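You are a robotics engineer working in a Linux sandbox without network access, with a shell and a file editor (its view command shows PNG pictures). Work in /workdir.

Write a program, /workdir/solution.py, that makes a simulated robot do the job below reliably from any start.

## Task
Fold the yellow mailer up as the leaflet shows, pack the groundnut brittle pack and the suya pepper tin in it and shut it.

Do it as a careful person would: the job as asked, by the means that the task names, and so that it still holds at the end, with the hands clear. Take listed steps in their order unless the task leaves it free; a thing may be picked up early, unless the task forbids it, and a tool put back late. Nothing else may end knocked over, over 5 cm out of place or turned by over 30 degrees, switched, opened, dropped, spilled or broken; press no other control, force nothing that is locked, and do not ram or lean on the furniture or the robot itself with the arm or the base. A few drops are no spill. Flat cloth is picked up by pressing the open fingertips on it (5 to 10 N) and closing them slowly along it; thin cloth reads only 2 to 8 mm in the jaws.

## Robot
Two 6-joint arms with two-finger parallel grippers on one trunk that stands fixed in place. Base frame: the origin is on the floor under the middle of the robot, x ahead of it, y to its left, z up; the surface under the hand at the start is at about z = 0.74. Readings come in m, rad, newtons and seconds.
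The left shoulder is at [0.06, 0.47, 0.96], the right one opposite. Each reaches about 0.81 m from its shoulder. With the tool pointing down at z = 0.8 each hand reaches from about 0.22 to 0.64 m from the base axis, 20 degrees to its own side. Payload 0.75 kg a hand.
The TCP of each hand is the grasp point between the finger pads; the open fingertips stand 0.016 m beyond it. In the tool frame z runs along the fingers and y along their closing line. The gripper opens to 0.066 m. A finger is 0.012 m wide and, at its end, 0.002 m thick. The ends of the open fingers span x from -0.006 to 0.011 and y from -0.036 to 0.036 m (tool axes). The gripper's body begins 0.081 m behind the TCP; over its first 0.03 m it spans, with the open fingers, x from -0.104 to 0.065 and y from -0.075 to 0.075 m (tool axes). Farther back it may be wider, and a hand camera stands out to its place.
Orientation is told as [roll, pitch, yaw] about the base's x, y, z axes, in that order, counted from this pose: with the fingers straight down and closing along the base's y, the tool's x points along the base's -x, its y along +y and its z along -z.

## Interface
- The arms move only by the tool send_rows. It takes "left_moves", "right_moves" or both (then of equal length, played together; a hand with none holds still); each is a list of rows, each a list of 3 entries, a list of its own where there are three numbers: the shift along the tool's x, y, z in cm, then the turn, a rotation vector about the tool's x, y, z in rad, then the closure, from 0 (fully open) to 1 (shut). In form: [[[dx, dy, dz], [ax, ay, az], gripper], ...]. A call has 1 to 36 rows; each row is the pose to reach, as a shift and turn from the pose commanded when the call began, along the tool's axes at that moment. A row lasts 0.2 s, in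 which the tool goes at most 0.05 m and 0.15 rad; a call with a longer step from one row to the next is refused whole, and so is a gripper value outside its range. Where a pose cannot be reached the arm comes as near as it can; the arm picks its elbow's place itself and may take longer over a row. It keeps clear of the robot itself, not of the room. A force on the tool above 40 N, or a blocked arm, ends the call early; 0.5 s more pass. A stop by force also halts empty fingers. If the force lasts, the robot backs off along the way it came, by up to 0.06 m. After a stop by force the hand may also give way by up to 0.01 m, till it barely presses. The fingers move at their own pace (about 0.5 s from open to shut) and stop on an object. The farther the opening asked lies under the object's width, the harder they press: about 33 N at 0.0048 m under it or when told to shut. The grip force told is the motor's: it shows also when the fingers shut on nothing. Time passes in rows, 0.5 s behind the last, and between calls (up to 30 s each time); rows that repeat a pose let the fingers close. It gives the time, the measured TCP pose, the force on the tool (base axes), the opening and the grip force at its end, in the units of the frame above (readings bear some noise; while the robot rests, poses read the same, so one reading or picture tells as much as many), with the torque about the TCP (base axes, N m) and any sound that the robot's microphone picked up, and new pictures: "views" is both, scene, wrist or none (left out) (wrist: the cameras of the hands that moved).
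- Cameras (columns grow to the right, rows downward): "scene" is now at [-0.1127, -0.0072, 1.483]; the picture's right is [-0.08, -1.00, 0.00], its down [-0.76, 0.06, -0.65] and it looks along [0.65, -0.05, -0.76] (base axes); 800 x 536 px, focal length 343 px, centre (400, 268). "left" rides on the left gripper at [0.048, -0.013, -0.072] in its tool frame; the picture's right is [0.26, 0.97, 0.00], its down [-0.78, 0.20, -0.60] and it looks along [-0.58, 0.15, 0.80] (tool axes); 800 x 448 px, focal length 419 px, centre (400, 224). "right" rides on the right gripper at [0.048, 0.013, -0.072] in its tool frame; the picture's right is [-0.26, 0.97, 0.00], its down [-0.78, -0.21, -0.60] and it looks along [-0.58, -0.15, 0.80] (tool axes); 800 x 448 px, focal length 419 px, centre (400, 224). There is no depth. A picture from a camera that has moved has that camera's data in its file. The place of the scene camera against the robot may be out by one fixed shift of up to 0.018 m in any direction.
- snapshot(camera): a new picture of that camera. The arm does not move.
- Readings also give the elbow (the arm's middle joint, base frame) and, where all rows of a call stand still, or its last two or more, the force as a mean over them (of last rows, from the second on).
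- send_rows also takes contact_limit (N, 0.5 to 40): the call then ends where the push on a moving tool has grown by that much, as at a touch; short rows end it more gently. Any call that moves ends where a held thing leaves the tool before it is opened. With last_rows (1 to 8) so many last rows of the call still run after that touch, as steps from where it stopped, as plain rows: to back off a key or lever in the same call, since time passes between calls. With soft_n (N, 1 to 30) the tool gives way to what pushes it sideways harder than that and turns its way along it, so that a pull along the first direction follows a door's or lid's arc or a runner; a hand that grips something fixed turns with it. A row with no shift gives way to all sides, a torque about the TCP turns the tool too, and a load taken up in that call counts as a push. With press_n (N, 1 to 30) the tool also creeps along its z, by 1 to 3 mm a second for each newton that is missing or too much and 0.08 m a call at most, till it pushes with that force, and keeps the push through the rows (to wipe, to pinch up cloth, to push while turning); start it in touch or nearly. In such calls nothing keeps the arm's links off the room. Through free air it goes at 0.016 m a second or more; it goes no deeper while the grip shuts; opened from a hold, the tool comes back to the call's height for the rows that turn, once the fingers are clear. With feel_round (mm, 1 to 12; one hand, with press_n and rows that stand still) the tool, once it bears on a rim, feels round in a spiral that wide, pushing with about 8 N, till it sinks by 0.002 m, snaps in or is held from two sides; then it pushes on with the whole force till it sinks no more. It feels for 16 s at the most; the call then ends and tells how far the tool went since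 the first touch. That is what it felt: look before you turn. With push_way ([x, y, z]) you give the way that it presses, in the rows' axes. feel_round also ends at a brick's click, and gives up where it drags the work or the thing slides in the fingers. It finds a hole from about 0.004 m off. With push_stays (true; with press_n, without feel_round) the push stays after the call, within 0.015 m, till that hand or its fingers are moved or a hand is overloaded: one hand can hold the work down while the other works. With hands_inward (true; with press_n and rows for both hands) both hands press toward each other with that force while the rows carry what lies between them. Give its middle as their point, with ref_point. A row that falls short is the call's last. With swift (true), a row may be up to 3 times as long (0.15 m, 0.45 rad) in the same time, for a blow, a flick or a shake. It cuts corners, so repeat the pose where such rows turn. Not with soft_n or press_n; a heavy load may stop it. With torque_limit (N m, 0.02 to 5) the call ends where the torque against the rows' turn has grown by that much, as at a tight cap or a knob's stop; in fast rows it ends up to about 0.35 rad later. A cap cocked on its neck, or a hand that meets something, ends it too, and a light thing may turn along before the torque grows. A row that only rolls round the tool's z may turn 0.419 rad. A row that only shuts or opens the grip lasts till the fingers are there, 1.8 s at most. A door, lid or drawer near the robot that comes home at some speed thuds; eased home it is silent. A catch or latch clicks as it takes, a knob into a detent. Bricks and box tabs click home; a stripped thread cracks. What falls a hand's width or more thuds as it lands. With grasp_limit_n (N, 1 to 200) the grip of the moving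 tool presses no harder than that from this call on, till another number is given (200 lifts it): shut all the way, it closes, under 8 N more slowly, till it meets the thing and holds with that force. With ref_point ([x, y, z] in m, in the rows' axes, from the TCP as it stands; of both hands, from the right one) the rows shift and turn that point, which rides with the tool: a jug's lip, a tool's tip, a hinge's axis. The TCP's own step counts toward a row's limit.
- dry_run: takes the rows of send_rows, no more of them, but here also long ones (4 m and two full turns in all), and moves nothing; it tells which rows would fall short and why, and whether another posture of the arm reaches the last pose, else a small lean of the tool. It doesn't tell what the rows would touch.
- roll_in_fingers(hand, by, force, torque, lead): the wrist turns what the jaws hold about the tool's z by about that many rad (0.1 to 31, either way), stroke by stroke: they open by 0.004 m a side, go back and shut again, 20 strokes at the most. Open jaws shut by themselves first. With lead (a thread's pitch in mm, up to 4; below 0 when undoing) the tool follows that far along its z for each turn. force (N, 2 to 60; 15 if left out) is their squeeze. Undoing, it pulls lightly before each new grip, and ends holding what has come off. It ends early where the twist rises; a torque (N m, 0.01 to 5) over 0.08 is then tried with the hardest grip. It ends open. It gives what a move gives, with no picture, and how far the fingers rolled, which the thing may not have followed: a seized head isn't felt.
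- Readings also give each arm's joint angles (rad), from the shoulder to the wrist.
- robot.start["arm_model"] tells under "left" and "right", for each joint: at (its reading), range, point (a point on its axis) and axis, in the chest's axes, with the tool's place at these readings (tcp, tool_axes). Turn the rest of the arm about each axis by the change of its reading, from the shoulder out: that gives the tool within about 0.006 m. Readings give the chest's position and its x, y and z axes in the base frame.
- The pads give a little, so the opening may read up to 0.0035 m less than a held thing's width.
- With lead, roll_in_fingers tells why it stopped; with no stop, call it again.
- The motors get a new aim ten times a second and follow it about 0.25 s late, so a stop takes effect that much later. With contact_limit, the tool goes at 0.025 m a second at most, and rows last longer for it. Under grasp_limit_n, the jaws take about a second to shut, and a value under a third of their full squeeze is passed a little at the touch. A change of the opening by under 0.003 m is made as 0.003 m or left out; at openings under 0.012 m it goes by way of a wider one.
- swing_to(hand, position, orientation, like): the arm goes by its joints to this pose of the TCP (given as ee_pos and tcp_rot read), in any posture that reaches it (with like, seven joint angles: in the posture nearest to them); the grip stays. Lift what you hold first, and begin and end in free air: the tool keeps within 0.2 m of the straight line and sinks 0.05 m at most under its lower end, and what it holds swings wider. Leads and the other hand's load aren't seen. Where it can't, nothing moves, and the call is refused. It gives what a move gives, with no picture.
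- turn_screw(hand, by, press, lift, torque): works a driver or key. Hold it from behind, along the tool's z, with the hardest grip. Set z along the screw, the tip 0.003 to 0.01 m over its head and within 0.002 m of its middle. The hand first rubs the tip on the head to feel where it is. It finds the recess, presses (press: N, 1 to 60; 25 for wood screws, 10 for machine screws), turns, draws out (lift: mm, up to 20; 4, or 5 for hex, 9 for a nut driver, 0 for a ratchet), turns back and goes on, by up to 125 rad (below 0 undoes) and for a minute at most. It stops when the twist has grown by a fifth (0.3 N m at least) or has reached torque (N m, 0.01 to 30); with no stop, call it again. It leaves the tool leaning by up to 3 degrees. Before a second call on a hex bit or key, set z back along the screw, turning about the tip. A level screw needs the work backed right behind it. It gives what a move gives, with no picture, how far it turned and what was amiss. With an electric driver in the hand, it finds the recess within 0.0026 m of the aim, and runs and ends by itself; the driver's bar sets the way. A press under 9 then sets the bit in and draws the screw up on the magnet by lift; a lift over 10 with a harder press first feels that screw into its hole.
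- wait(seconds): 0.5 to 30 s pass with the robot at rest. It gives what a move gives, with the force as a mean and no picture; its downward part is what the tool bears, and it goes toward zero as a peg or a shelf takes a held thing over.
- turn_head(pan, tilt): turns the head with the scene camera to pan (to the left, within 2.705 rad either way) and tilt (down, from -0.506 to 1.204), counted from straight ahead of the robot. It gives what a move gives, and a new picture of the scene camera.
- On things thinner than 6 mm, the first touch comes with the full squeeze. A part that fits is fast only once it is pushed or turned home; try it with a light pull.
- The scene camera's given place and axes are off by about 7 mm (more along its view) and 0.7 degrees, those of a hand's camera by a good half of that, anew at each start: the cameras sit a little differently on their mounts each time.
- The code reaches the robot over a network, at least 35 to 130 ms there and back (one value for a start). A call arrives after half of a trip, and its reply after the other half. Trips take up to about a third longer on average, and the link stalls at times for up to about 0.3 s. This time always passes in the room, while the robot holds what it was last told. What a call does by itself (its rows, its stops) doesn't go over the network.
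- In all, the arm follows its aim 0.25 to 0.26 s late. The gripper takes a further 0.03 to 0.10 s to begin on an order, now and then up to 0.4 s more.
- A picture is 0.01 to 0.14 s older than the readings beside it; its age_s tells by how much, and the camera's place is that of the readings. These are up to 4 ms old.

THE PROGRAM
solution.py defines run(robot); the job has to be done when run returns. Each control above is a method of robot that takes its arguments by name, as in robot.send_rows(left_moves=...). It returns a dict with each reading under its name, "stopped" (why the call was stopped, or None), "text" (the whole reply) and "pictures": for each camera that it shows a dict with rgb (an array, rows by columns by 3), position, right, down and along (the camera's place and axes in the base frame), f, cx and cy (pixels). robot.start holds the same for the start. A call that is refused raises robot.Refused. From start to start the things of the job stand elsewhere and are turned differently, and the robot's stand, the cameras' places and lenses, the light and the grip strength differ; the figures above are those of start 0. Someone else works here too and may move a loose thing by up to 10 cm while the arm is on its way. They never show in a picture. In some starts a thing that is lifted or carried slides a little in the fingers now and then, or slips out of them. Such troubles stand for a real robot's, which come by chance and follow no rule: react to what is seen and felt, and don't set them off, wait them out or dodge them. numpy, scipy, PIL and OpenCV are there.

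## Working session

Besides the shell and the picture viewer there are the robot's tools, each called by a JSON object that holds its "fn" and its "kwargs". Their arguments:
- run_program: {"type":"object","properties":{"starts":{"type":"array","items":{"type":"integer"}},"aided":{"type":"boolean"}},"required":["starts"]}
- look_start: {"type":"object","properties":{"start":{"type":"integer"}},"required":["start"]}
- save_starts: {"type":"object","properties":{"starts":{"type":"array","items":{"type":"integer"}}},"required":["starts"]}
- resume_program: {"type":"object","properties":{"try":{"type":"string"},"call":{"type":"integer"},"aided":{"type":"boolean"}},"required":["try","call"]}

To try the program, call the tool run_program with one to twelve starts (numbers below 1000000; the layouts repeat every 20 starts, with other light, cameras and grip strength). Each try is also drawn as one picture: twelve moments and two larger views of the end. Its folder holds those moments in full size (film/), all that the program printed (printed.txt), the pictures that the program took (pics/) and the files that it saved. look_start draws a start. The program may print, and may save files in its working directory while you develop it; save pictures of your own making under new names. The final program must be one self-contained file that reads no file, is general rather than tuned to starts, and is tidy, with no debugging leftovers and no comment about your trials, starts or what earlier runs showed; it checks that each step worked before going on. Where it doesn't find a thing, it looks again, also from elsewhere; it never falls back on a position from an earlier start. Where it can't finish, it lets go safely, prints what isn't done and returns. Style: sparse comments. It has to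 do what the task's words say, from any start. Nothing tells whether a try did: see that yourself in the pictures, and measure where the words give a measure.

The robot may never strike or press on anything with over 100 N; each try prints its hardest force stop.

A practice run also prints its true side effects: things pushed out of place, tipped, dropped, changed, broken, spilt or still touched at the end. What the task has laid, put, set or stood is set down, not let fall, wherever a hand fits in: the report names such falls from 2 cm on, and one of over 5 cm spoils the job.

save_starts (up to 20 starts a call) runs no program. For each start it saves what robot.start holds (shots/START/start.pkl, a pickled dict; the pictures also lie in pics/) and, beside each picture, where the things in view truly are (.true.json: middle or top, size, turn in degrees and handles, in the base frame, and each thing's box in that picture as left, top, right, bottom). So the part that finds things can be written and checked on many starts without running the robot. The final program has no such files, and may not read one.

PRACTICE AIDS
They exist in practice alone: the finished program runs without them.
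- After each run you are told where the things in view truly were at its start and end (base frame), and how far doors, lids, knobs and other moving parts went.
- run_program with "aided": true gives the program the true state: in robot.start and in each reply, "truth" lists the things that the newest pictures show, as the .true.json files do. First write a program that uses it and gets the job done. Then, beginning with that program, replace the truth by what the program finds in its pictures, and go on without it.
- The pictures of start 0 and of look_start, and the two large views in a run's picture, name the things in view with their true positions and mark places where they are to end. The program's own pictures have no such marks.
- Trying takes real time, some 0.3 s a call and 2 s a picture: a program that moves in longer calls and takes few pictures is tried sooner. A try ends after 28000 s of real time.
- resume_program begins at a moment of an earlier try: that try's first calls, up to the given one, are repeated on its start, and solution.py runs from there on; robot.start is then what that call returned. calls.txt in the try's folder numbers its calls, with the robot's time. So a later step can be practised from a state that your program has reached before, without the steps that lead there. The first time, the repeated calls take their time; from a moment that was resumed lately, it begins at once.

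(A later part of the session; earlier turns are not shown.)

```bash
cd /workdir && wc -l src/*.py && cat mk.py && cat src/a_core.py
```

```text
  297 src/a_core.py
  172 src/b2_fit.py
   77 src/b3_goods.py
  282 src/b_vision.py
  141 src/c_task.py
  455 src/d_fold.py
  140 src/dbg.py
  327 src/e_pack.py
   26 src/f_run.py
 1917 total
# mk.py exp MARK runprefix file.py | mk.py final | mk.py [first last [runprefix]]  -> solution.py   (env SNAP=0 leaves the extra snapshots out)
import sys,glob,base64,os,re
F=['a_core','b_vision','b2_fit','b3_goods','c_task','d_fold','e_pack','f_run']
S={f:open(f'/workdir/src/{f}.py').read().strip('\n')+'\n\n\n' for f in F+['dbg']}
def build(first=0,last=8,blob='',snap=1,clear=0,exp=''):
    return S['a_core']+S['dbg']+''.join(S[f] for f in F[1:])+exp+'\nEXP=%d\n'%bool(exp)+'_reg()\nFIRST,LAST,SNAP,CLEAR=%d,%d,%d,%d\nBLOB=%r\n'%(first,last,snap,clear,blob)
if __name__=='__main__':
    a=sys.argv[1:]
    if a==['final']: out=''.join(l for l in ''.join(S[f] for f in F).splitlines(True) if '#DBG' not in l).rstrip('\n')+'\n'
    elif a[0]=='exp':
        R=sorted(glob.glob('runs/'+a[2]+'*'))[-1]; print(R,[l for l in open(R+'/log.txt') if l.startswith('== checkpoint %s '%a[1])])
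        out=build(0,0,base64.b64encode(open(f'{R}/state_{a[1]}.pkl','rb').read()).decode(),exp=open(a[3]).read())
    else:
        first,last=(int(a[0]),int(a[1])) if a else (0,8); blob=''
        if first:
            R=sorted(glob.glob('runs/'+a[2]+'*'))[-1]; blob=base64.b64encode(open(f'{R}/state_{first}.pkl','rb').read()).decode()
            print(R,[l for l in open(R+'/log.txt') if l.startswith('== checkpoint %d '%first)])
        out=build(first,last,blob,int(os.environ.get('SNAP',1)))
    open('solution.py','w').write(out); compile(out,'s','exec'); print(out.count('\n'),'lines')
"""Folds the mailer, packs the tin and the pack, and shuts it. Lengths are in mm, angles in degrees unless said."""
import re
from contextlib import suppress
from copy import copy
from functools import partial
from itertools import product

import cv2
import numpy as np
from scipy.ndimage import map_coordinates
from scipy.optimize import least_squares
from scipy.spatial.transform import Rotation

TABLE = 740.0
CARD = 3.0
JOINTS = [0, 1, 3, 4, 5, 6]
DOWN = np.diag([-1.0, 1.0, -1.0])
X, Y, Z = np.eye(3)


class Failed(Exception):
    """The job cannot go on."""


class Stopped(Exception):
    """A step went wrong and has to be begun anew."""


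def vec(*a):
    return np.array(a, float)


def unit(v):
    return np.asarray(v, float) / np.linalg.norm(v)


def rotm(v):
    return cv2.Rodrigues(np.asarray(v, float))[0]


def rotv(R):
    return Rotation.from_matrix(R).as_rotvec()


def turn(axis, degrees):
    return rotm(np.radians(degrees) * unit(axis))


def sin(degrees):
    return np.sin(np.radians(degrees))


def cos(degrees):
    return np.cos(np.radians(degrees))


def tan(degrees):
    return np.tan(np.radians(degrees))


def nearest_rotation(M):
    u, _, v = np.linalg.svd(np.array(M, float))
    return u @ v


def axes(z, y):
    """Tool orientation with the fingers along z and their closing line as near to y as that allows."""
    z = unit(z)
    y = unit(y - z * np.dot(y, z))
    return np.column_stack([np.cross(y, z), y, z])


# ---------------------------------------------------------------- arms

TIP = vec(3, 0, 16)
OPEN_WIDTH = 66.0
STIFFNESS = vec(80, 280, 350, 55, 80, 14)
POSTURE = vec(0.5, -0.1, 2.1, 0, 1.2, -0.3)


class Arm:
    """One arm: its kinematics, its calibration and what it was last told."""

    def __init__(self, name, start):
        model = start["arm_model"][name]
        chest = vec(0, 0, start["chest position"][2]) * 1000
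        self.name = name
        self.side = 1 if name == "left" else -1
        self.at = vec(*model["at"])[JOINTS]
        self.limits = np.array(model["range"])[JOINTS]
        self.points = np.array(model["point"])[JOINTS] * 1000 + chest
        self.axes = np.array([unit(a) for a in np.array(model["axis"])[JOINTS]])
        self.tool = vec(*model["tcp"]) * 1000 + chest, nearest_rotation(np.array(model["tool_axes"]).T)
        self.offset = np.zeros(6)
        self.rest_pose = vec(330, 330 * self.side, 930), turn(Z, -45 * self.side) @ DOWN
        self.finger = 0
        self.grip = 0.0
        self.lean = np.zeros(6)
        self.read(start)
        self.told, self.q, self.load = self.reading, self.joints, np.zeros(3)
        cam = start["pictures"][name]
        p, R = self.told
        self.mount = (nearest_rotation([cam["right"], cam["down"], cam["along"]]) @ R,
                      R.T @ (vec(*cam["position"]) * 1000 - p))

    def read(self, reply):
        self.joints = vec(*reply[self.name + "_joint angles"])[JOINTS]
        self.reading = (vec(*reply[self.name + "_ee_pos"]) * 1000,
                        Rotation.from_euler("xyz", reply[self.name + "_tcp_rot"]).as_matrix() @ DOWN)
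        self.width = reply[self.name + "_gripper_width"] * 1000

    @property
    def holds(self):
        return self.grip > 0.99 and self.width > 30

    def choose_finger(self, R, direction):
        """Works from now on with the finger that lies this way when the tool stands as R."""
        self.finger = np.sign(direction @ R[:, 1])

    def give_way(self):
        """After a stop the robot holds the pose that it has got to."""
        self.q, self.lean = self.joints + self.offset, np.zeros(6)
        self.told = self.order(self.q, np.zeros(3))

    def chain(self, q):
        R, t, points, spins = np.eye(3), np.zeros(3), [], []
        for axis, point, angle in zip(self.axes, self.points, q - self.at):
            points.append(R @ point + t)
            spins.append(R @ axis)
            Q = rotm(axis * angle)
            R, t = R @ Q, R @ (point - Q @ point) + t
        return R @ self.tool[0] + t, R @ self.tool[1], np.array(points), np.array(spins)

    def solve(self, p, R, q):
        q = np.array(q, float)
        for _ in range(40):
            p1, R1, points, spins = self.chain(q)
            miss = np.r_[p - p1, 200 * rotv(R @ R1.T)]
            if np.abs(miss).max() < 0.02:
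                break
            J = np.r_[np.cross(spins, p1 - points).T, 200 * spins.T]
            step = np.linalg.solve(J.T @ J + np.eye(6), J.T @ miss)
            q += step * min(1, 0.4 / np.abs(step).max())
        return q

    def tip(self, grip=None):
        """The working point in the tool's frame: the tip of one finger, or the middle between both."""
        return TIP + self.finger * (1 - (self.grip if grip is None else grip)) * OPEN_WIDTH / 2 * Y

    def pose(self, q=None):
        """Where the working point and the tool are at these true joint angles (as measured, if left out)."""
        p, R = self.chain(self.joints + self.offset if q is None else q)[:2]
        return p + R @ self.tip(), R

    @property
    def aim(self):
        return self.pose(self.q)

    def reach(self, p, R):
        """How far the wrist is from the shoulder with the fingertips at p."""
        return np.linalg.norm(p - 216 * R[:, 2] - self.points[1])

    def misread(self, p):
        """How far the hand, when it stands upright over p, is from where the robot takes it to be."""
        q = self.solve(p, DOWN, POSTURE)
        (p, R), (read_p, read_R) = self.chain(q)[:2], self.chain(q - self.offset)[:2]
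        return p - read_p - 100 * (R - read_R)[:, 2]

    def slanted(self, p):
        """Fingers down at p, leaning toward the arm's own side as far as the reach asks for."""
        out = (p - self.points[0]) * [1, 1, 0]
        lean = np.clip((np.linalg.norm(out) - 490) / 4, 20, 42)
        return axes(-unit(unit(-out) + Y * self.side) * sin(lean) - Z * cos(lean), Y)

    def oriented(self, heading, along, across):
        """Fingers down with the camera toward heading (from ahead to the arm's own side), leaning along and across that."""
        d = vec(cos(heading), self.side * sin(heading), 0)
        z = -(Z + tan(along) * d + tan(across) * np.cross(Z, d))
        return axes(z, np.cross(z, d))

    def camera(self, joints):
        p, R = self.chain(joints + self.offset)[:2]
        return self.mount[0] @ R.T, p + R @ self.mount[1]

    def order(self, q, load):
        """The pose to command so that the soft joints come to q and press with the given force."""
        p, R, points, spins = self.chain(q)
        lever = lambda j, c: np.cross(spins[j], c - points[j])[2] / 1000
        play = vec(.002, .003 + .025 * abs(lever(1, points[4])), .008, .003, .0035, .003)
        sag = -vec(0, .042 * lever(1, points[4]), .033 * lever(2, points[4]), .05 * lever(3, p), .012 * lever(4, p), 0)
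        self.lean = np.clip(self.lean + (q - self.q) / (0.25 * play), -1, 1)
        self.q, self.load = q, load
        torque = np.cross(spins, p + R @ TIP - points) @ load / 1000
        return self.chain(q - self.offset + play * self.lean - sag + torque / STIFFNESS)[:2]

    def row(self, p, R, grip):
        """A commanded pose as the robot takes it: counted from the last one."""
        p0, R0 = self.told
        return [(R0.T @ (p - p0) / 10).tolist(), rotv(R0.T @ R).tolist(), grip]


class To:
    """A waypoint; what is left out stays as it was."""

    def __init__(self, p=None, R=None, grip=None, load=None):
        self.values = p, R, grip, load


def within_limits(rows):
    """Splits the steps that are too long for one row. Each arm's list begins with the pose that it has now."""
    out = {arm: [] for arm in rows}
    for i in range(1, min(map(len, rows.values()))):
        steps = {arm: (r[i][0] - r[i - 1][0], rotv(r[i][1] @ r[i - 1][1].T), r[i][2] - r[i - 1][2]) for arm, r in rows.items()}
        count = 1 + int(max(max(np.linalg.norm(shift) / 49.5, np.linalg.norm(spin) / 0.149) for shift, spin, _ in steps.values()))
        for arm, (shift, spin, closing) in steps.items():
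            p, R, grip = rows[arm][i - 1]
            out[arm] += [(p + f * shift, rotm(f * spin) @ R, float(np.clip(grip + f * closing, 0, 1)))
                         for f in np.arange(1, count + 1) / count]
    return out


class Rig:
    """Both arms and the calls that move them."""

    def __init__(self, robot):
        self.robot = robot
        self.left, self.right = self.arms = Arm("left", robot.start), Arm("right", robot.start)
        self.reply, self.pictures, self.clicks = robot.start, {}, 0

    def take(self, reply):
        self.reply, self.pictures = reply, dict(reply.get("pictures") or {})
        self.clicks += str(reply.get("heard")).count("click")
        for arm in self.arms:
            arm.read(reply)

    def swing(self, arm, p, R):
        """Goes to a pose by the joints, which also makes the commanded pose known again after a stop."""
        q = arm.solve(p - R @ arm.tip(), R, POSTURE)
        told = arm.chain(q - arm.offset)[:2]
        self.take(self.robot.swing_to(hand=arm.name, position=(told[0] / 1000).tolist(), like=np.insert(q, 2, 0).tolist(),
                                      orientation=Rotation.from_matrix(told[1] @ DOWN).as_euler("xyz").tolist()))
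        arm.told, arm.q, arm.lean, arm.load = told, q, np.zeros(6), np.zeros(3)
        LOG.note(self, [arm])  #DBG

    def free_poses(self, arm, poses):
        """How many of these poses, each with its load, the robot would go through before its own body is in the way."""
        model = copy(arm)
        rows = [model.row(*model.order(model.solve(p - R @ arm.tip(), R, model.q), load), arm.grip) for p, R, load in poses]
        short = re.search(r"fall short: row (\d+)", self.robot.dry_run(**{arm.name + "_moves": rows})["text"])
        return int(short[1]) - 1 if short else len(poses)

    def wait(self, seconds):
        if seconds:
            self.take(self.robot.wait(seconds=seconds))

    def move(self, paths, step=25.0, swivel=6.5, rest=0, views="none", **options):
        """Leads the arms together through their waypoints, at so many mm and degrees a row."""
        rows = {arm: [] for arm in paths}
        now = {arm: (*arm.aim, arm.grip, arm.load) for arm in paths}
        for i in range(max(map(len, paths.values()))):
            goal = {arm: tuple(old if new is None else new for old, new in zip(now[arm], path[i].values))
                    if i < len(path) else now[arm] for arm, path in paths.items()}
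            spin = {arm: rotv(goal[arm][1] @ now[arm][1].T) for arm in paths}
            count = 1
            for arm in paths:
                angle = np.linalg.norm(spin[arm])
                way = np.linalg.norm(goal[arm][0] - now[arm][0]) + angle * np.linalg.norm(arm.tip())
                way += abs(goal[arm][2] - now[arm][2]) * 25
                way += np.linalg.norm(goal[arm][3] - now[arm][3]) * 2
                count = max(count, int(np.ceil(max(way / step, np.degrees(angle) / swivel) - 1e-3)))
            for arm in paths:
                for f in np.arange(1, count + 1) / count:
                    p, grip, load = (now[arm][k] + f * (goal[arm][k] - now[arm][k]) for k in (0, 2, 3))
                    R = rotm(spin[arm] * f) @ now[arm][1]
                    q = arm.solve(p - R @ arm.tip(grip), R, arm.q)
                    LOG.reach(arm, q, p - R @ arm.tip(grip), R, grip)  #DBG
                    rows[arm].append((*arm.order(q, load), float(np.clip(grip, 0, 1))))
            now = goal
        rows = within_limits({arm: [(*arm.told, arm.grip)] + rows[arm] + rows[arm][-1:] * rest for arm in paths})
        total = min(map(len, rows.values()))
        for first in range(0, total, 36):
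            moves = {}
            for arm in paths:
                moves[arm.name + "_moves"] = [arm.row(*row) for row in rows[arm][first:first + 36]]
                *arm.told, arm.grip = rows[arm][first:first + 36][-1]
            if first + 36 >= total and views != "none":
                options["views"] = views
            self.take(self.robot.send_rows(**moves, **options))
            LOG.note(self, list(paths))  #DBG
            short = [arm for arm in paths if re.search(arm.name + r" hand out of reach.*short by (?!0\.0 m)", self.reply["text"])]
            if self.reply["stopped"] or short:
                for arm in self.arms if self.reply["stopped"] else short:
                    arm.give_way()
                raise Stopped(self.reply["stopped"] or "out of reach")

    def go(self, arm, *waypoints, **options):
        self.move({arm: waypoints}, **options)
```

```bash
cd /workdir && cat src/d_fold.py
```

```text
# ---------------------------------------------------------------- folding the tray

BLANK_DISTANCE = 354
TRAY_DISTANCE = 362


class Hinge:
    """A crease that lies on the table: a point of it, and the way that its panel lies from it when flat."""

    def __init__(self, point, out):
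        self.point, self.out = vec(*point, CARD / 2), out

    def radial(self, angle):
        return self.out * cos(angle) + Z * sin(angle)

    def normal(self, angle):
        return self.radial(angle + 90)

    def at(self, angle, radius, behind=CARD / 2):
        return self.point + radius * self.radial(angle) - behind * self.normal(angle)


class Folder(Watcher):
    """The steps from the flat blank to the open tray."""

    def __init__(self, robot):
        super().__init__(robot)
        self.rolled = set()

    def work_place(self, distance):
        """The lid toward the far side, and the middle so far ahead of the robot by its own reckoning."""
        return Place(distance + np.mean([arm.misread(vec(distance, 0, TABLE))[0] for arm in self.arms]), 0, -90)

    def choose_place(self):
        """The best place to work at that keeps the blank clear of the leaflet."""
        distances = leaflet_distances(self.scene())
        rim = edge_samples(BLANK, 8.0)[0]
        rim = np.c_[rim, np.zeros(len(rim))]

        best = self.work_place(BLANK_DISTANCE).values

        def cost(shift):
            return np.sum((shift / vec(6, 20, 5)) ** 2) + max(0, 15 - distances(Place(*(best + shift)).points(rim)).min())

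        return Place(*(best + min(product((-4, 0), range(-60, 61, 10), range(-8, 9, 2)), key=cost)))

    def lies_at(self, goal, slack=1.0):
        """The mailer may lie a little too far off, but hardly too near: the hands would meet the robot's body."""
        miss = self.box.values - goal.values
        return miss[0] > -6 and (np.abs(miss) < slack * vec(7, 12, 3)).all()

    def drag(self, tracks):
        """Takes the card along under the fingertips."""
        paths = {}
        for arm, track in tracks.items():
            way = track[-1][0] - track[0][0]
            paths[arm] = [To(load=3 * way / max(np.linalg.norm(way), 15) - 10 * Z)] + [To(*pose) for pose in track[1:]]
        self.move(paths, step=10, rest=2)

    def slide(self, goal):
        """Both hands press on the flat blank and slide it toward the goal."""
        start = self.box
        change = (goal.values - start.values) * [1.12, 1.12, 1.2]
        change /= max(1, abs(change[2]) / 40, np.linalg.norm(change[:2]) / 190)
        places = [Place(*(start.values + f * change)) for f in np.linspace(0, 1, 7)]
        tracks = {}
        for arm in self.arms:
            def cost(track):
                reach = np.linalg.norm((track - arm.points[0])[:, :2], axis=1).max()
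                return max(reach, 480) + 4 * max(0, 275 - track[:, 0].min())

            spots = ((131, 0), (122, 90), (122, -90), (112, 185)) if self.angles["front wall"] < 10 else ((185, 0), (185, 30))
            track = min((np.array([place.at(-arm.side * x, y, 4.5) for place in places]) for x, y in spots), key=cost)
            tracks[arm] = [(p, arm.slanted(p)) for p in track]
        self.move({arm: [To(track[0][0] + 60 * Z, track[0][1], 1.0), To(track[0][0] + 8 * Z)] for arm, track in tracks.items()},
                  step=40, swivel=8, views="scene")
        self.confirm()
        self.move({arm: [To(track[0][0]), To(load=-10 * Z)] for arm, track in tracks.items()}, step=6)
        self.drag(tracks)
        self.box = Place(*(start.values + change / 1.15))
        self.move({arm: [To(load=0 * Z), To(arm.aim[0] + 30 * Z)] for arm in self.arms}, step=20)

    def straighten(self, slack=1.8):
        """Brings the mailer to its place of work, as long as both side flaps lie flat."""
        if max(self.angles[arm.name + " outer wall"] for arm in self.arms) < 10:
            self.until(lambda: self.lies_at(self.goal, slack), {}, self.slide, self.goal, tries=8)

    def place_blank(self):
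        self.goal = self.choose_place()
        LOG("goal", self.goal.values)  #DBG
        self.straighten(1.0)

    def pin(self, arm, x, y, force, lean, via=(30, 0, 125)):
        """Holds the mailer down on the table with the shut fingertips."""
        at, way, hand = self.frame(arm)
        arm.finger = 0
        self.go(arm, To(at(x, y, 12) + way(via), hand(*lean), 1.0), step=40, swivel=8, views="both")
        self.confirm()
        self.go(arm, To(at(x, y, 12)), step=35)
        self.go(arm, To(at(x, y, 4.5)), To(load=-force * Z), step=6)

    def unpin(self, arm):
        p, R = arm.aim
        self.go(arm, To(load=0 * Z), To(p + 15 * Z), To(p - 130 * R[:, 2]), step=30)

    def pinch_card(self, *arms):
        self.move({arm: [To(grip=1.0)] for arm in arms}, rest=3)
        if not all(0.8 < arm.width < 6 for arm in arms):
            raise Stopped("the card is not in the fingers")

    def catch_edge(self, arm, x, y):
        """Sets the outer finger against a flat panel's edge, so that a quick lift takes the edge along by friction."""
        at, way, hand = self.frame(arm)
        arm.choose_finger(hand(10, 0, -90), way(X))
        over = [To(at(x + 7, y, 120), hand(10, 0, -90), 0.0, 0 * Z)] if arm.aim[0][2] > TABLE + 60 else []
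        self.go(arm, *over, To(at(x + 7, y, 8), hand(10, 0, -90)), step=35, swivel=8)
        self.go(arm, To(at(x + 7, y, 0)), To(load=-3 * Z), To(at(x, y, 0)), To(load=way(-6, 0, -3)), step=4, rest=1)
        for relief in (1, 4):
            if (arm.pose()[0] - arm.aim[0]) @ way(X) > 3.5:
                self.go(arm, To(load=way(-6, 0, relief)), step=4, rest=1)

    def pry_front_ear(self, arm):
        at, way, _ = self.frame(arm)
        hinge, name = Hinge((95, -86), X), arm.name + " front ear"
        for _ in range(4):
            self.catch_edge(arm, 148.8, -86)
            self.go(arm, *[To(at(hinge.at(a, 53.8)), load=-6 * way(hinge.radial(a))) for a in (20, 40)], step=48)
            self.go(arm, To(load=0 * Z), To(at(hinge.at(40, 64))), To(at(159, -86, 35)), step=15, views="both")
            self.look({name: (-3, 36)})
            if self.angles[name] > 9:
                return
        raise Stopped("the ear does not come up")

    def raise_front_wall(self, arm, other):
        """The wall's crease is too stiff to be pried, so a finger goes in under its ear and lifts it from below."""
        self.straighten()
        at, way, _ = self.frame(arm)
        hinge, back = Hinge((0, -59), -Y), vec(sin(58) * cos(16), sin(58) * sin(16), cos(58))
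        tool = lambda a: axes(-way(back), -arm.side * way(hinge.normal(a)))
        under = lambda a, x: at(hinge.at(a, 50) + x * X)
        push = lambda a, up, inward: way(up * hinge.normal(a) - inward * X)
        self.pin(other, -10, -35, 20, (32, 17, 180))
        if self.angles["front wall"] < 22:
            if self.angles[arm.name + " front ear"] < 9:
                self.pry_front_ear(arm)
            arm.finger = arm.side
            self.go(arm, To(at(162, -90, 35), tool(0), 0.0), To(at(160, -90, 6)))
            self.go(arm, To(at(140, -97, 5)), To(at(104, -108, 5)), step=10)
            self.go(arm, To(at(96, -109, 4.5), load=push(0, 4, 5)), To(at(88, -109, 7), load=push(0, 7, 8)),
                    To(under(15, 84), tool(15), load=push(15, 7, 4)), step=5, rest=1)
            self.angles["front wall"], steps = 45, (30, 45, 60, 75, 90)
            self.move({arm: [To(under(a, 82), tool(a), load=push(a, 4, 2)) for a in steps],
                       other: [To(load=way(0, -3 * sin(a), -20)) for a in steps]}, step=9, rest=1)
            self.go(arm, To(under(70, 82), tool(70), load=0 * Z), To(under(50, 82), tool(50)), To(under(33, 86), tool(40)),
                    To(under(28, 100) + 30 * way(back)), To(under(28, 175) + 10 * Z), step=18)
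        arm.finger, wall = arm.side, self.angles["front wall"]
        on_ear = lambda x, behind: at(hinge.at(wall, 42, behind) + x * X)
        self.go(arm, To(on_ear(172, -45), tool(wall), 0.0), To(on_ear(134, -28)), swivel=8)
        self.go(arm, To(on_ear(132, 10), load=push(wall, -1, 0)), step=10, rest=2)
        self.go(arm, To(on_ear(136, -25), load=0 * Z), To(on_ear(170, -60)))
        self.angles.update({"front wall": wall - 10, arm.name + " front ear": 5})
        self.unpin(other)

    def crease_front_wall(self, arm, other):
        """Folds the wall far over and holds it there, so that it springs back no farther than upright."""
        self.straighten()
        at, way, hand = self.frame(arm)
        hinge = Hinge((24, -59), -Y)
        self.pin(other, -15, 74, 15, (36, 8, 180), via=(40, -10, 100))
        wall = min(self.angles["front wall"], 80)
        before = at(hinge.at(wall, 64, 16) - 8 * Y)
        self.go(arm, To(vec(*before[:2], TABLE + 120), hand(12, 10, -90), 1.0), To(before), step=30, swivel=8)
        self.angles.update({"front wall": 90, "left front ear": -10, "right front ear": -10})
        course = ((wall, 64, 16, 1), (max(wall, 60), 57, 13, 3), (85, 49, 8, 4), (105, 50, 5, 6), (125, 52, 4, 6), (140, 52, 3, 6), (152, 52, 2, 7))
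        self.move({arm: [To(at(hinge.at(a, r, behind)), hand(15, -15, -90) if a > 90 else None, load=force * way(hinge.normal(a)))
                         for a, r, behind, force in course],
                   other: [To(load=way(0, -4 * sin(a), -15)) for a, *_ in course]}, step=6, rest=2)
        self.wait(20)
        LOG.snap(self)  #DBG
        self.go(arm, *[To(at(hinge.at(a, 54, 6)), load=0 * Z) for a in (135, 110, 90, 70)],
                To(at(hinge.at(70, 104))), step=18)
        self.unpin(other)

    def near_and_far(self):
        """The arms, the one that reaches the back wall better first."""
        return sorted(self.arms, key=lambda arm: np.linalg.norm(self.box.at(0, 90, 0) - arm.points[1]))

    def front_wall(self):
        arm, other = self.arms[::-1] if self.box.values[2] > -91 else self.arms
        ear = arm.name + " front ear"
        self.until(lambda: self.angles["front wall"] > 22 and self.angles[ear] < 11, {"front wall": (0, 70), ear: (-15, 60)},
                   self.raise_front_wall, arm, other, tries=5)
        unsure = {"front wall": (22, 112), ear: (-45, 10), other.name + " front ear": (-45, 5)}
        self.until(lambda: self.angles["front wall"] > 81, unsure, self.crease_front_wall, *self.near_and_far()[::-1], tries=3)

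    def clamp_front_wall(self, arm):
        """Straddles the front wall, presses its foot on the table and grips it upright."""
        at, way, hand = self.frame(arm)
        R = hand(20, -2, 180)
        top = lambda: at(35, -59 - 45 * cos(self.angles["front wall"]), 45)
        self.go(arm, To(top() - 70 * R[:, 2] + 20 * Z, R, 0.45), step=40, swivel=8, views="both")
        self.confirm()
        self.go(arm, To(top() - 15 * R[:, 2]), step=35)
        self.go(arm, To(at(42, -60, 25)), To(at(35, -59.5, 10), grip=0.86), step=12, rest=2)
        self.go(arm, To(at(35, -59.5, 4.5)), To(load=-6 * Z), To(grip=1.0), step=6, rest=2)
        self.go(arm, To(load=-18 * Z), step=8)

    def crease_front_ear(self, arm, seconds):
        """One finger leads the ear round, and both then press it flat against the wall."""
        at, way, hand = self.frame(arm)
        arm.choose_finger(hand(20, 0, 180), way(Y))
        start = min(-38, self.angles[arm.name + " front ear"] - 28)
        x, y = 95 + 47 * cos(start), -59 + 47 * sin(start)
        self.go(arm, To(at(x + 28, y, 110), hand(20, 0, 180), 0.75), To(at(x, y, 25)), step=35, swivel=8)
        self.angles[arm.name + " front ear"] = 90
        self.go(arm, To(at(132, -86, 25)), To(at(130, -62, 25), grip=0.3), To(at(120, -35, 25), grip=0.21),
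                To(at(98, -18, 25), load=way(-X)), To(at(72, -24, 25)), To(at(62, -36, 25), load=-1.5 * way(Y)), step=12, rest=1)
        self.go(arm, To(at(62, -53, 25), grip=0.85, load=0 * Z), step=12, rest=4)
        self.wait(seconds)
        self.go(arm, To(at(62, -36, 25), grip=0.21), To(at(75, -22, 25)), To(at(100, -18, 25)), To(at(118, -22, 25)),
                To(at(150, -22, 110)), step=18)

    def crease_back_ear(self, arm, seconds):
        """Pries the ear up and folds it flat onto the back wall, which still lies on the table."""
        at, way, hand = self.frame(arm)
        hinge = Hinge((95, 86), X)
        self.catch_edge(arm, 148.8, 86)
        self.angles[arm.name + " back ear"] = 90
        self.go(arm, *[To(at(hinge.at(a, 53.8)), load=-6 * way(hinge.radial(a))) for a in (20, 40)],
                To(at(hinge.at(58, 45)), hand(16, 0, -90), load=-3 * way(X)),
                To(at(hinge.at(80, 39)), hand(22, 0, -90), load=1.5 * way(hinge.normal(80))), step=48, swivel=8.5)
        self.go(arm, *[To(at(hinge.at(a, 36)), load=2 * way(hinge.normal(a))) for a in (105, 130, 150, 168)], step=12, rest=3)
        self.wait(seconds)
        self.go(arm, *[To(at(hinge.at(a, 37)), load=0 * Z) for a in (150, 125, 100, 75)],
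                To(at(hinge.at(72, 40) + [20, 0, 100])), step=18)

    def crease_ears(self, arm, other):
        self.straighten()
        self.clamp_front_wall(other)
        for name, crease in ((arm.name + " front ear", self.crease_front_ear), (arm.name + " back ear", self.crease_back_ear)):
            if self.angles[name] < 82:
                crease(arm, 15 * (self.angles[name] > 60))
        p, R = other.aim
        self.go(other, To(load=0 * Z), step=10, rest=1)
        self.go(other, To(grip=0.6), step=5, rest=2)
        self.go(other, To(p + 6 * Z), To(p - 130 * R[:, 2]))

    def ears(self):
        for arm, other in ((self.right, self.left), (self.left, self.right)):
            ears = {arm.name + " front ear": (-45, 120), arm.name + " back ear": (0, 120)}
            self.until(lambda: min(self.angles[ear] for ear in ears) >= 82, {**ears, "front wall": (70, 105)},
                       self.crease_ears, arm, other, tries=5)

    def raise_back_wall(self, arm):
        """Takes the wall up by its ear, in several grasps, and stays there pressing the mailer on the table."""
        at, way, hand = self.frame(arm)
        spot = lambda a: at(Hinge((95, 59), Y).at(a, 33, -36))
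        for grasp in range(6):
            start = self.angles["back wall"]
            leans = np.arange(min(61 - start, 18), -40, -1)
            lean = next((a for a in leans if arm.reach(spot(start) + 35 * Z, hand(0, a, 90)) < 570), leans[-1])
            arc = lambda a, down=3: (spot(a), hand(0, lean + start - a, 90), 3 * unit(spot(a + 1) - spot(a)) - down * Z)
            tool = lambda a: arc(a)[1]
            if not grasp:
                self.go(arm, To(spot(start) + way(25, -10, 85), hand(12, lean - 10, 90), 0.6), step=35, swivel=8)
            self.go(arm, To(spot(start) + 35 * Z, tool(start), 0.6, 0 * Z), To(spot(start)), step=25, swivel=8)
            self.pinch_card(arm)
            ends = np.linspace(start, min(94, start + lean + 52), 30)
            end = ends[max(0, self.free_poses(arm, [arc(a + 1, 18 if a == 94 else 3) for a in ends]) - 1)]
            LOG("arc", start, lean, end)  #DBG
            self.go(arm, *[To(p, R, load=load) for p, R, load in map(arc, np.linspace(start, end, 5)[1:])],
                    step=8, swivel=4, rest=1)
            if end == 94:
                self.angles["back wall"] = 92
                return self.go(arm, To(load=-18 * Z), step=8, rest=1)
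            self.wait(15 * (grasp > 1))
            sprung = 0.53 * end - 8
            self.go(arm, *[To(spot(a), tool(a), load=0 * Z) for a in np.linspace(end, sprung + 3, 3)[1:]], step=12)
            self.go(arm, To(grip=0.6), rest=2)
            self.go(arm, To(spot(sprung) + 40 * Z), views="scene")
            self.angles["back wall"] = sprung
            self.look({"back wall": (sprung - 25, sprung + 20)})
        raise Stopped("the back wall does not stay up")

    def nod(self, arm, degrees, force):
        """Turns the hand that holds the back wall about that wall's crease."""
        (p, R), pivot, Q = arm.aim, self.box.at(0, 59, CARD / 2), turn(self.box.R @ X, degrees)
        self.go(arm, To(pivot + Q @ (p - pivot), Q @ R, load=-force * Z), step=10, rest=1)

    def bend_lid_back(self, arm):
        """Upright, the lid and its wings would stand in the way of the side walls."""
        at, way, hand = self.frame(arm)
        spot = lambda a, before=1.5: at(30, 57 + 158 * sin(a) - before * cos(a), 66 + 158 * cos(a) + before * sin(a))
        self.go(arm, To(spot(0, 40) + 60 * way(X), hand(15, -42, 90), 1.0, 0 * Z), To(spot(0, 25)), step=35, swivel=8)
        self.go(arm, *[To(spot(a), load=2.5 * unit(spot(a + 1) - spot(a))) for a in np.linspace(0, 32, 4)], step=14, rest=2)
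        self.go(arm, To(spot(10), load=0 * Z), To(spot(0, 35)), To(spot(0, 40) + 120 * way(X)), step=30)
        self.angles["lid"] = -14

    def scoop_side(self, arm, holder):
        """The holder lifts the mailer a little, so that a finger goes in under the side flap and stands it against the ears."""
        at, way, hand = self.frame(arm)
        hinge, (p, R), load = Hinge((98.2, 0), X), holder.aim, holder.load
        arm.choose_finger(hand(56, 0, -90), way(X))
        self.go(arm, To(at(275, 10, 90), hand(56, 0, -90), 0.0), To(at(252, 20, 7)), step=30, swivel=8)
        self.go(holder, To(load=0 * Z), To(p + 13 * Z, turn(np.cross(way(X), Z), 3) @ R), step=10, rest=2)
        LOG.snap(self)  #DBG
        self.go(arm, To(at(212, 20, 7)), To(at(hinge.at(12, 114, 0) + 20 * Y)), step=12)
        self.go(holder, To(p, R), To(load=load), step=8, rest=1)
        LOG.snap(self)  #DBG
        self.go(arm, To(at(hinge.at(25, 110, 0) + 10 * Y)), To(at(hinge.at(45, 106, 0))), To(at(hinge.at(65, 106, 0)), hand(45, 0, -90)),
                To(at(108, 0, 110)), To(at(88, 0, 112), load=-3 * way(X)), To(at(72, 0, 106), load=way(-4, 0, -2)), step=15, rest=1)
        LOG.snap(self)  #DBG
        self.go(arm, To(at(90, 0, 112), load=0 * Z), To(at(148, 0, 100)), To(at(185, 0, 85)), To(at(250, 0, 80)), views="both")
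        self.angles.update({arm.name + " outer wall": 42, arm.name + " wall top": 10})

    def raise_side(self, arm, holder):
        name = arm.name + " outer wall"
        LOG.mark(self, "flap_" + arm.name)  #DBG
        for _ in range(4):
            if self.angles[name] > 22:
                return
            self.scoop_side(arm, holder)
            self.look({name: (0, 70), arm.name + " wall top": (0, 25)})
        raise Stopped("the side flap does not stay up")

    def roll_side(self, arm, holder=None):
        """The inner finger rolls the flap over the ears and down, which leaves the jaws astride the new wall."""
        at, way, hand = self.frame(arm)
        spot, push = lambda x, z: at(x, -5, z), lambda x, z: way(x, 0, z)
        arm.choose_finger(hand(45, 0, -90), -way(X))
        self.go(arm, To(spot(250, 110), hand(45, 0, -90), 0.09), To(spot(228, 70)), step=30, swivel=8)
        self.go(arm, To(spot(178, 60)), To(spot(150, 72)), To(spot(125, 82)), To(spot(100, 85), load=push(-3, 0)), step=15, rest=1)
        self.go(arm, To(spot(88, 85), load=push(-7, -2)), To(spot(82, 80), load=push(-7, -6)), step=10, rest=1)
        self.go(arm, To(spot(83, 72), load=push(-3, -14)), step=8)
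        if holder:
            self.nod(holder, -4.5, 5)
        self.go(arm, To(spot(82, 61), load=push(0, -15)), step=8, rest=2)
        self.wait(20)
        LOG.snap(self)  #DBG
        self.go(arm, To(spot(72, 57), hand(26, -11, -90), load=push(-3, -8)), To(spot(60, 49), hand(11, -24, -90), load=push(-1, -5)),
                To(spot(59, 36), hand(3, -28, -90), 0.2, push(0, -2)), To(spot(66, 24), hand(0, -28, -90), 0.4, push(0, -1)),
                To(spot(76, 12), grip=0.55, load=0 * Z), step=9, rest=2)
        self.angles.update({arm.name + " outer wall": 90, arm.name + " wall top": 82, arm.name + " inner wall": 97})

    def seat_tabs(self, arm, heard, holder=None):
        """Pinches the rolled wall, so that its tabs stand over the slots, and strokes it down till they click."""
        at, _, hand = self.frame(arm)
        R = hand(0, -28, -90)
        arm.finger = 0
        LOG.mark(self, arm.name)  #DBG
        if arm.aim[0][2] > TABLE + 60:
            self.go(arm, To(at(92, -5, 17) - 110 * R[:, 2], R, 0.4), To(at(92, -5, 17)), swivel=8)
        for force in (6, 7, 8, 10, 12):
            if self.clicks > heard:
                break
            self.go(arm, To(at(93, -5, 17), grip=1.0), step=30, rest=5)
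            LOG.side(arm, 'pinch')  #DBG
            self.go(arm, To(), rest=3, grasp_limit_n=5)
            self.go(arm, To(at(94, -5, 13), load=-force * Z), step=4, rest=2)
            LOG.side(arm, 'stroke')  #DBG
            self.go(arm, To(at(94, -5, 18), grip=0.68, load=0 * Z), step=8, rest=2, grasp_limit_n=200)
        if self.clicks > heard:
            self.rolled.add(arm)
        if holder:
            self.go(holder, To(load=0 * Z), To(grip=0.6), step=12, rest=2)
            self.go(holder, To(holder.aim[0] - 110 * holder.aim[1][:, 2]), step=30)
        self.go(arm, To(at(94, -5, 18) - 20 * R[:, 2], grip=0.55), To(at(94, -5, 18) - 95 * R[:, 2]), step=20)

    def level(self, arm, tilt):
        """Left alone with its back wall half up, the mailer tips backward. A finger on the side flap lays it flat again."""
        at, _, hand = self.frame(arm)
        spot = lambda a: at(Hinge((150, 59), -Y).at(a, 50, -3))
        arm.finger = 0
        self.go(arm, To(spot(tilt) + 90 * Z, hand(25, 0, 90), 1.0), To(spot(tilt + 20)), step=35, swivel=8)
        self.go(arm, *[To(spot(a)) for a in np.linspace(tilt, 0, 4)], To(load=-10 * Z), step=6)

    def first_side(self, arm, other):
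        heard = self.clicks
        begun = self.angles["back wall"] > 15
        tilt, self.angles["base"] = self.angles["base"], 0
        if begun:
            self.level(other, tilt)
        else:
            self.straighten()
        self.pin(arm, 38, 24, 20, (20, -24, 90), via=(40, -50, 125))
        if begun:
            self.drag({a: [a.aim, (self.goal.points(self.box.local(a.aim[0])), a.aim[1])] for a in self.arms})
            self.move({a: [To(a.pose()[0], load=-10 * Z)] for a in self.arms}, step=10)
            self.go(arm, To(load=-20 * Z), step=10)
            self.unpin(other)
            self.look()
        self.raise_back_wall(other)
        self.unpin(arm)
        if self.angles["lid"] > -8:
            self.rest(arm)
            self.bend_lid_back(arm)
        self.rest(arm, views="scene")
        self.look({"back wall": (80, 102), "lid": (-30, 6)})
        self.raise_side(arm, other)
        self.roll_side(arm, other)
        self.seat_tabs(arm, heard, other)

    def second_side(self, arm, other):
        heard = self.clicks
        self.grip_side(other)
        self.go(other, To(load=-16 * Z), step=8)
        self.raise_side(arm, other)
        self.roll_side(arm)
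        self.seat_tabs(arm, heard, other)

    def roll_in(self, arm, other, step, unsure):
        def attempt():
            if self.angles[arm.name + " outer wall"] > 80:
                self.seat_tabs(arm, self.clicks)
            else:
                step(arm, other)
            if arm in self.rolled:
                unsure.clear()
                square = "front wall", "back wall", arm.name + " front ear", arm.name + " back ear"
                self.angles.update(dict.fromkeys(square, 90), base=0)

        unsure.update({arm.name + " outer wall": (0, 93), arm.name + " wall top": (0, 95), arm.name + " inner wall": (0, 110)})
        self.until(lambda: arm in self.rolled, unsure, attempt, tries=3)

    def back_and_side(self):
        self.roll_in(*self.near_and_far()[::-1], self.first_side, {"base": (0, 60), "back wall": (0, 100), "lid": (-30, 6)})

    def other_side(self):
        self.place_tray()
        self.roll_in(*sorted(self.arms, key=lambda arm: arm in self.rolled), self.second_side, {"lid": (-30, 6)})

    def grip_side(self, arm):
        at, _, hand = self.frame(arm)
        arm.finger = 0
        self.go(arm, To(at(94, -8, 115), hand(2, -22, -90), 0.5), step=35, swivel=8, views="both")
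        self.confirm()
        self.go(arm, To(at(94, -8, 48)), step=20)
        self.go(arm, To(grip=1.0), rest=3)
        if not 4 < arm.width < 16:
            raise Stopped("the side wall is not in the fingers")

    def shift_tray(self, arm, goal):
        """Takes the tray by a finished side wall and slides it."""
        at, _, hand = self.frame(arm)
        self.grip_side(arm)
        self.box = goal
        self.go(arm, To(at(94, -8, 49), hand(2, -22, -90)), step=10, rest=2)
        self.go(arm, To(grip=0.5), rest=2)
        self.go(arm, To(at(94, -8, 115)))

    def place_tray(self):
        goal = self.work_place(TRAY_DISTANCE)
        self.until(lambda: self.lies_at(goal, 1.4), {}, self.shift_tray, max(self.arms, key=lambda arm: arm in self.rolled), goal)
```

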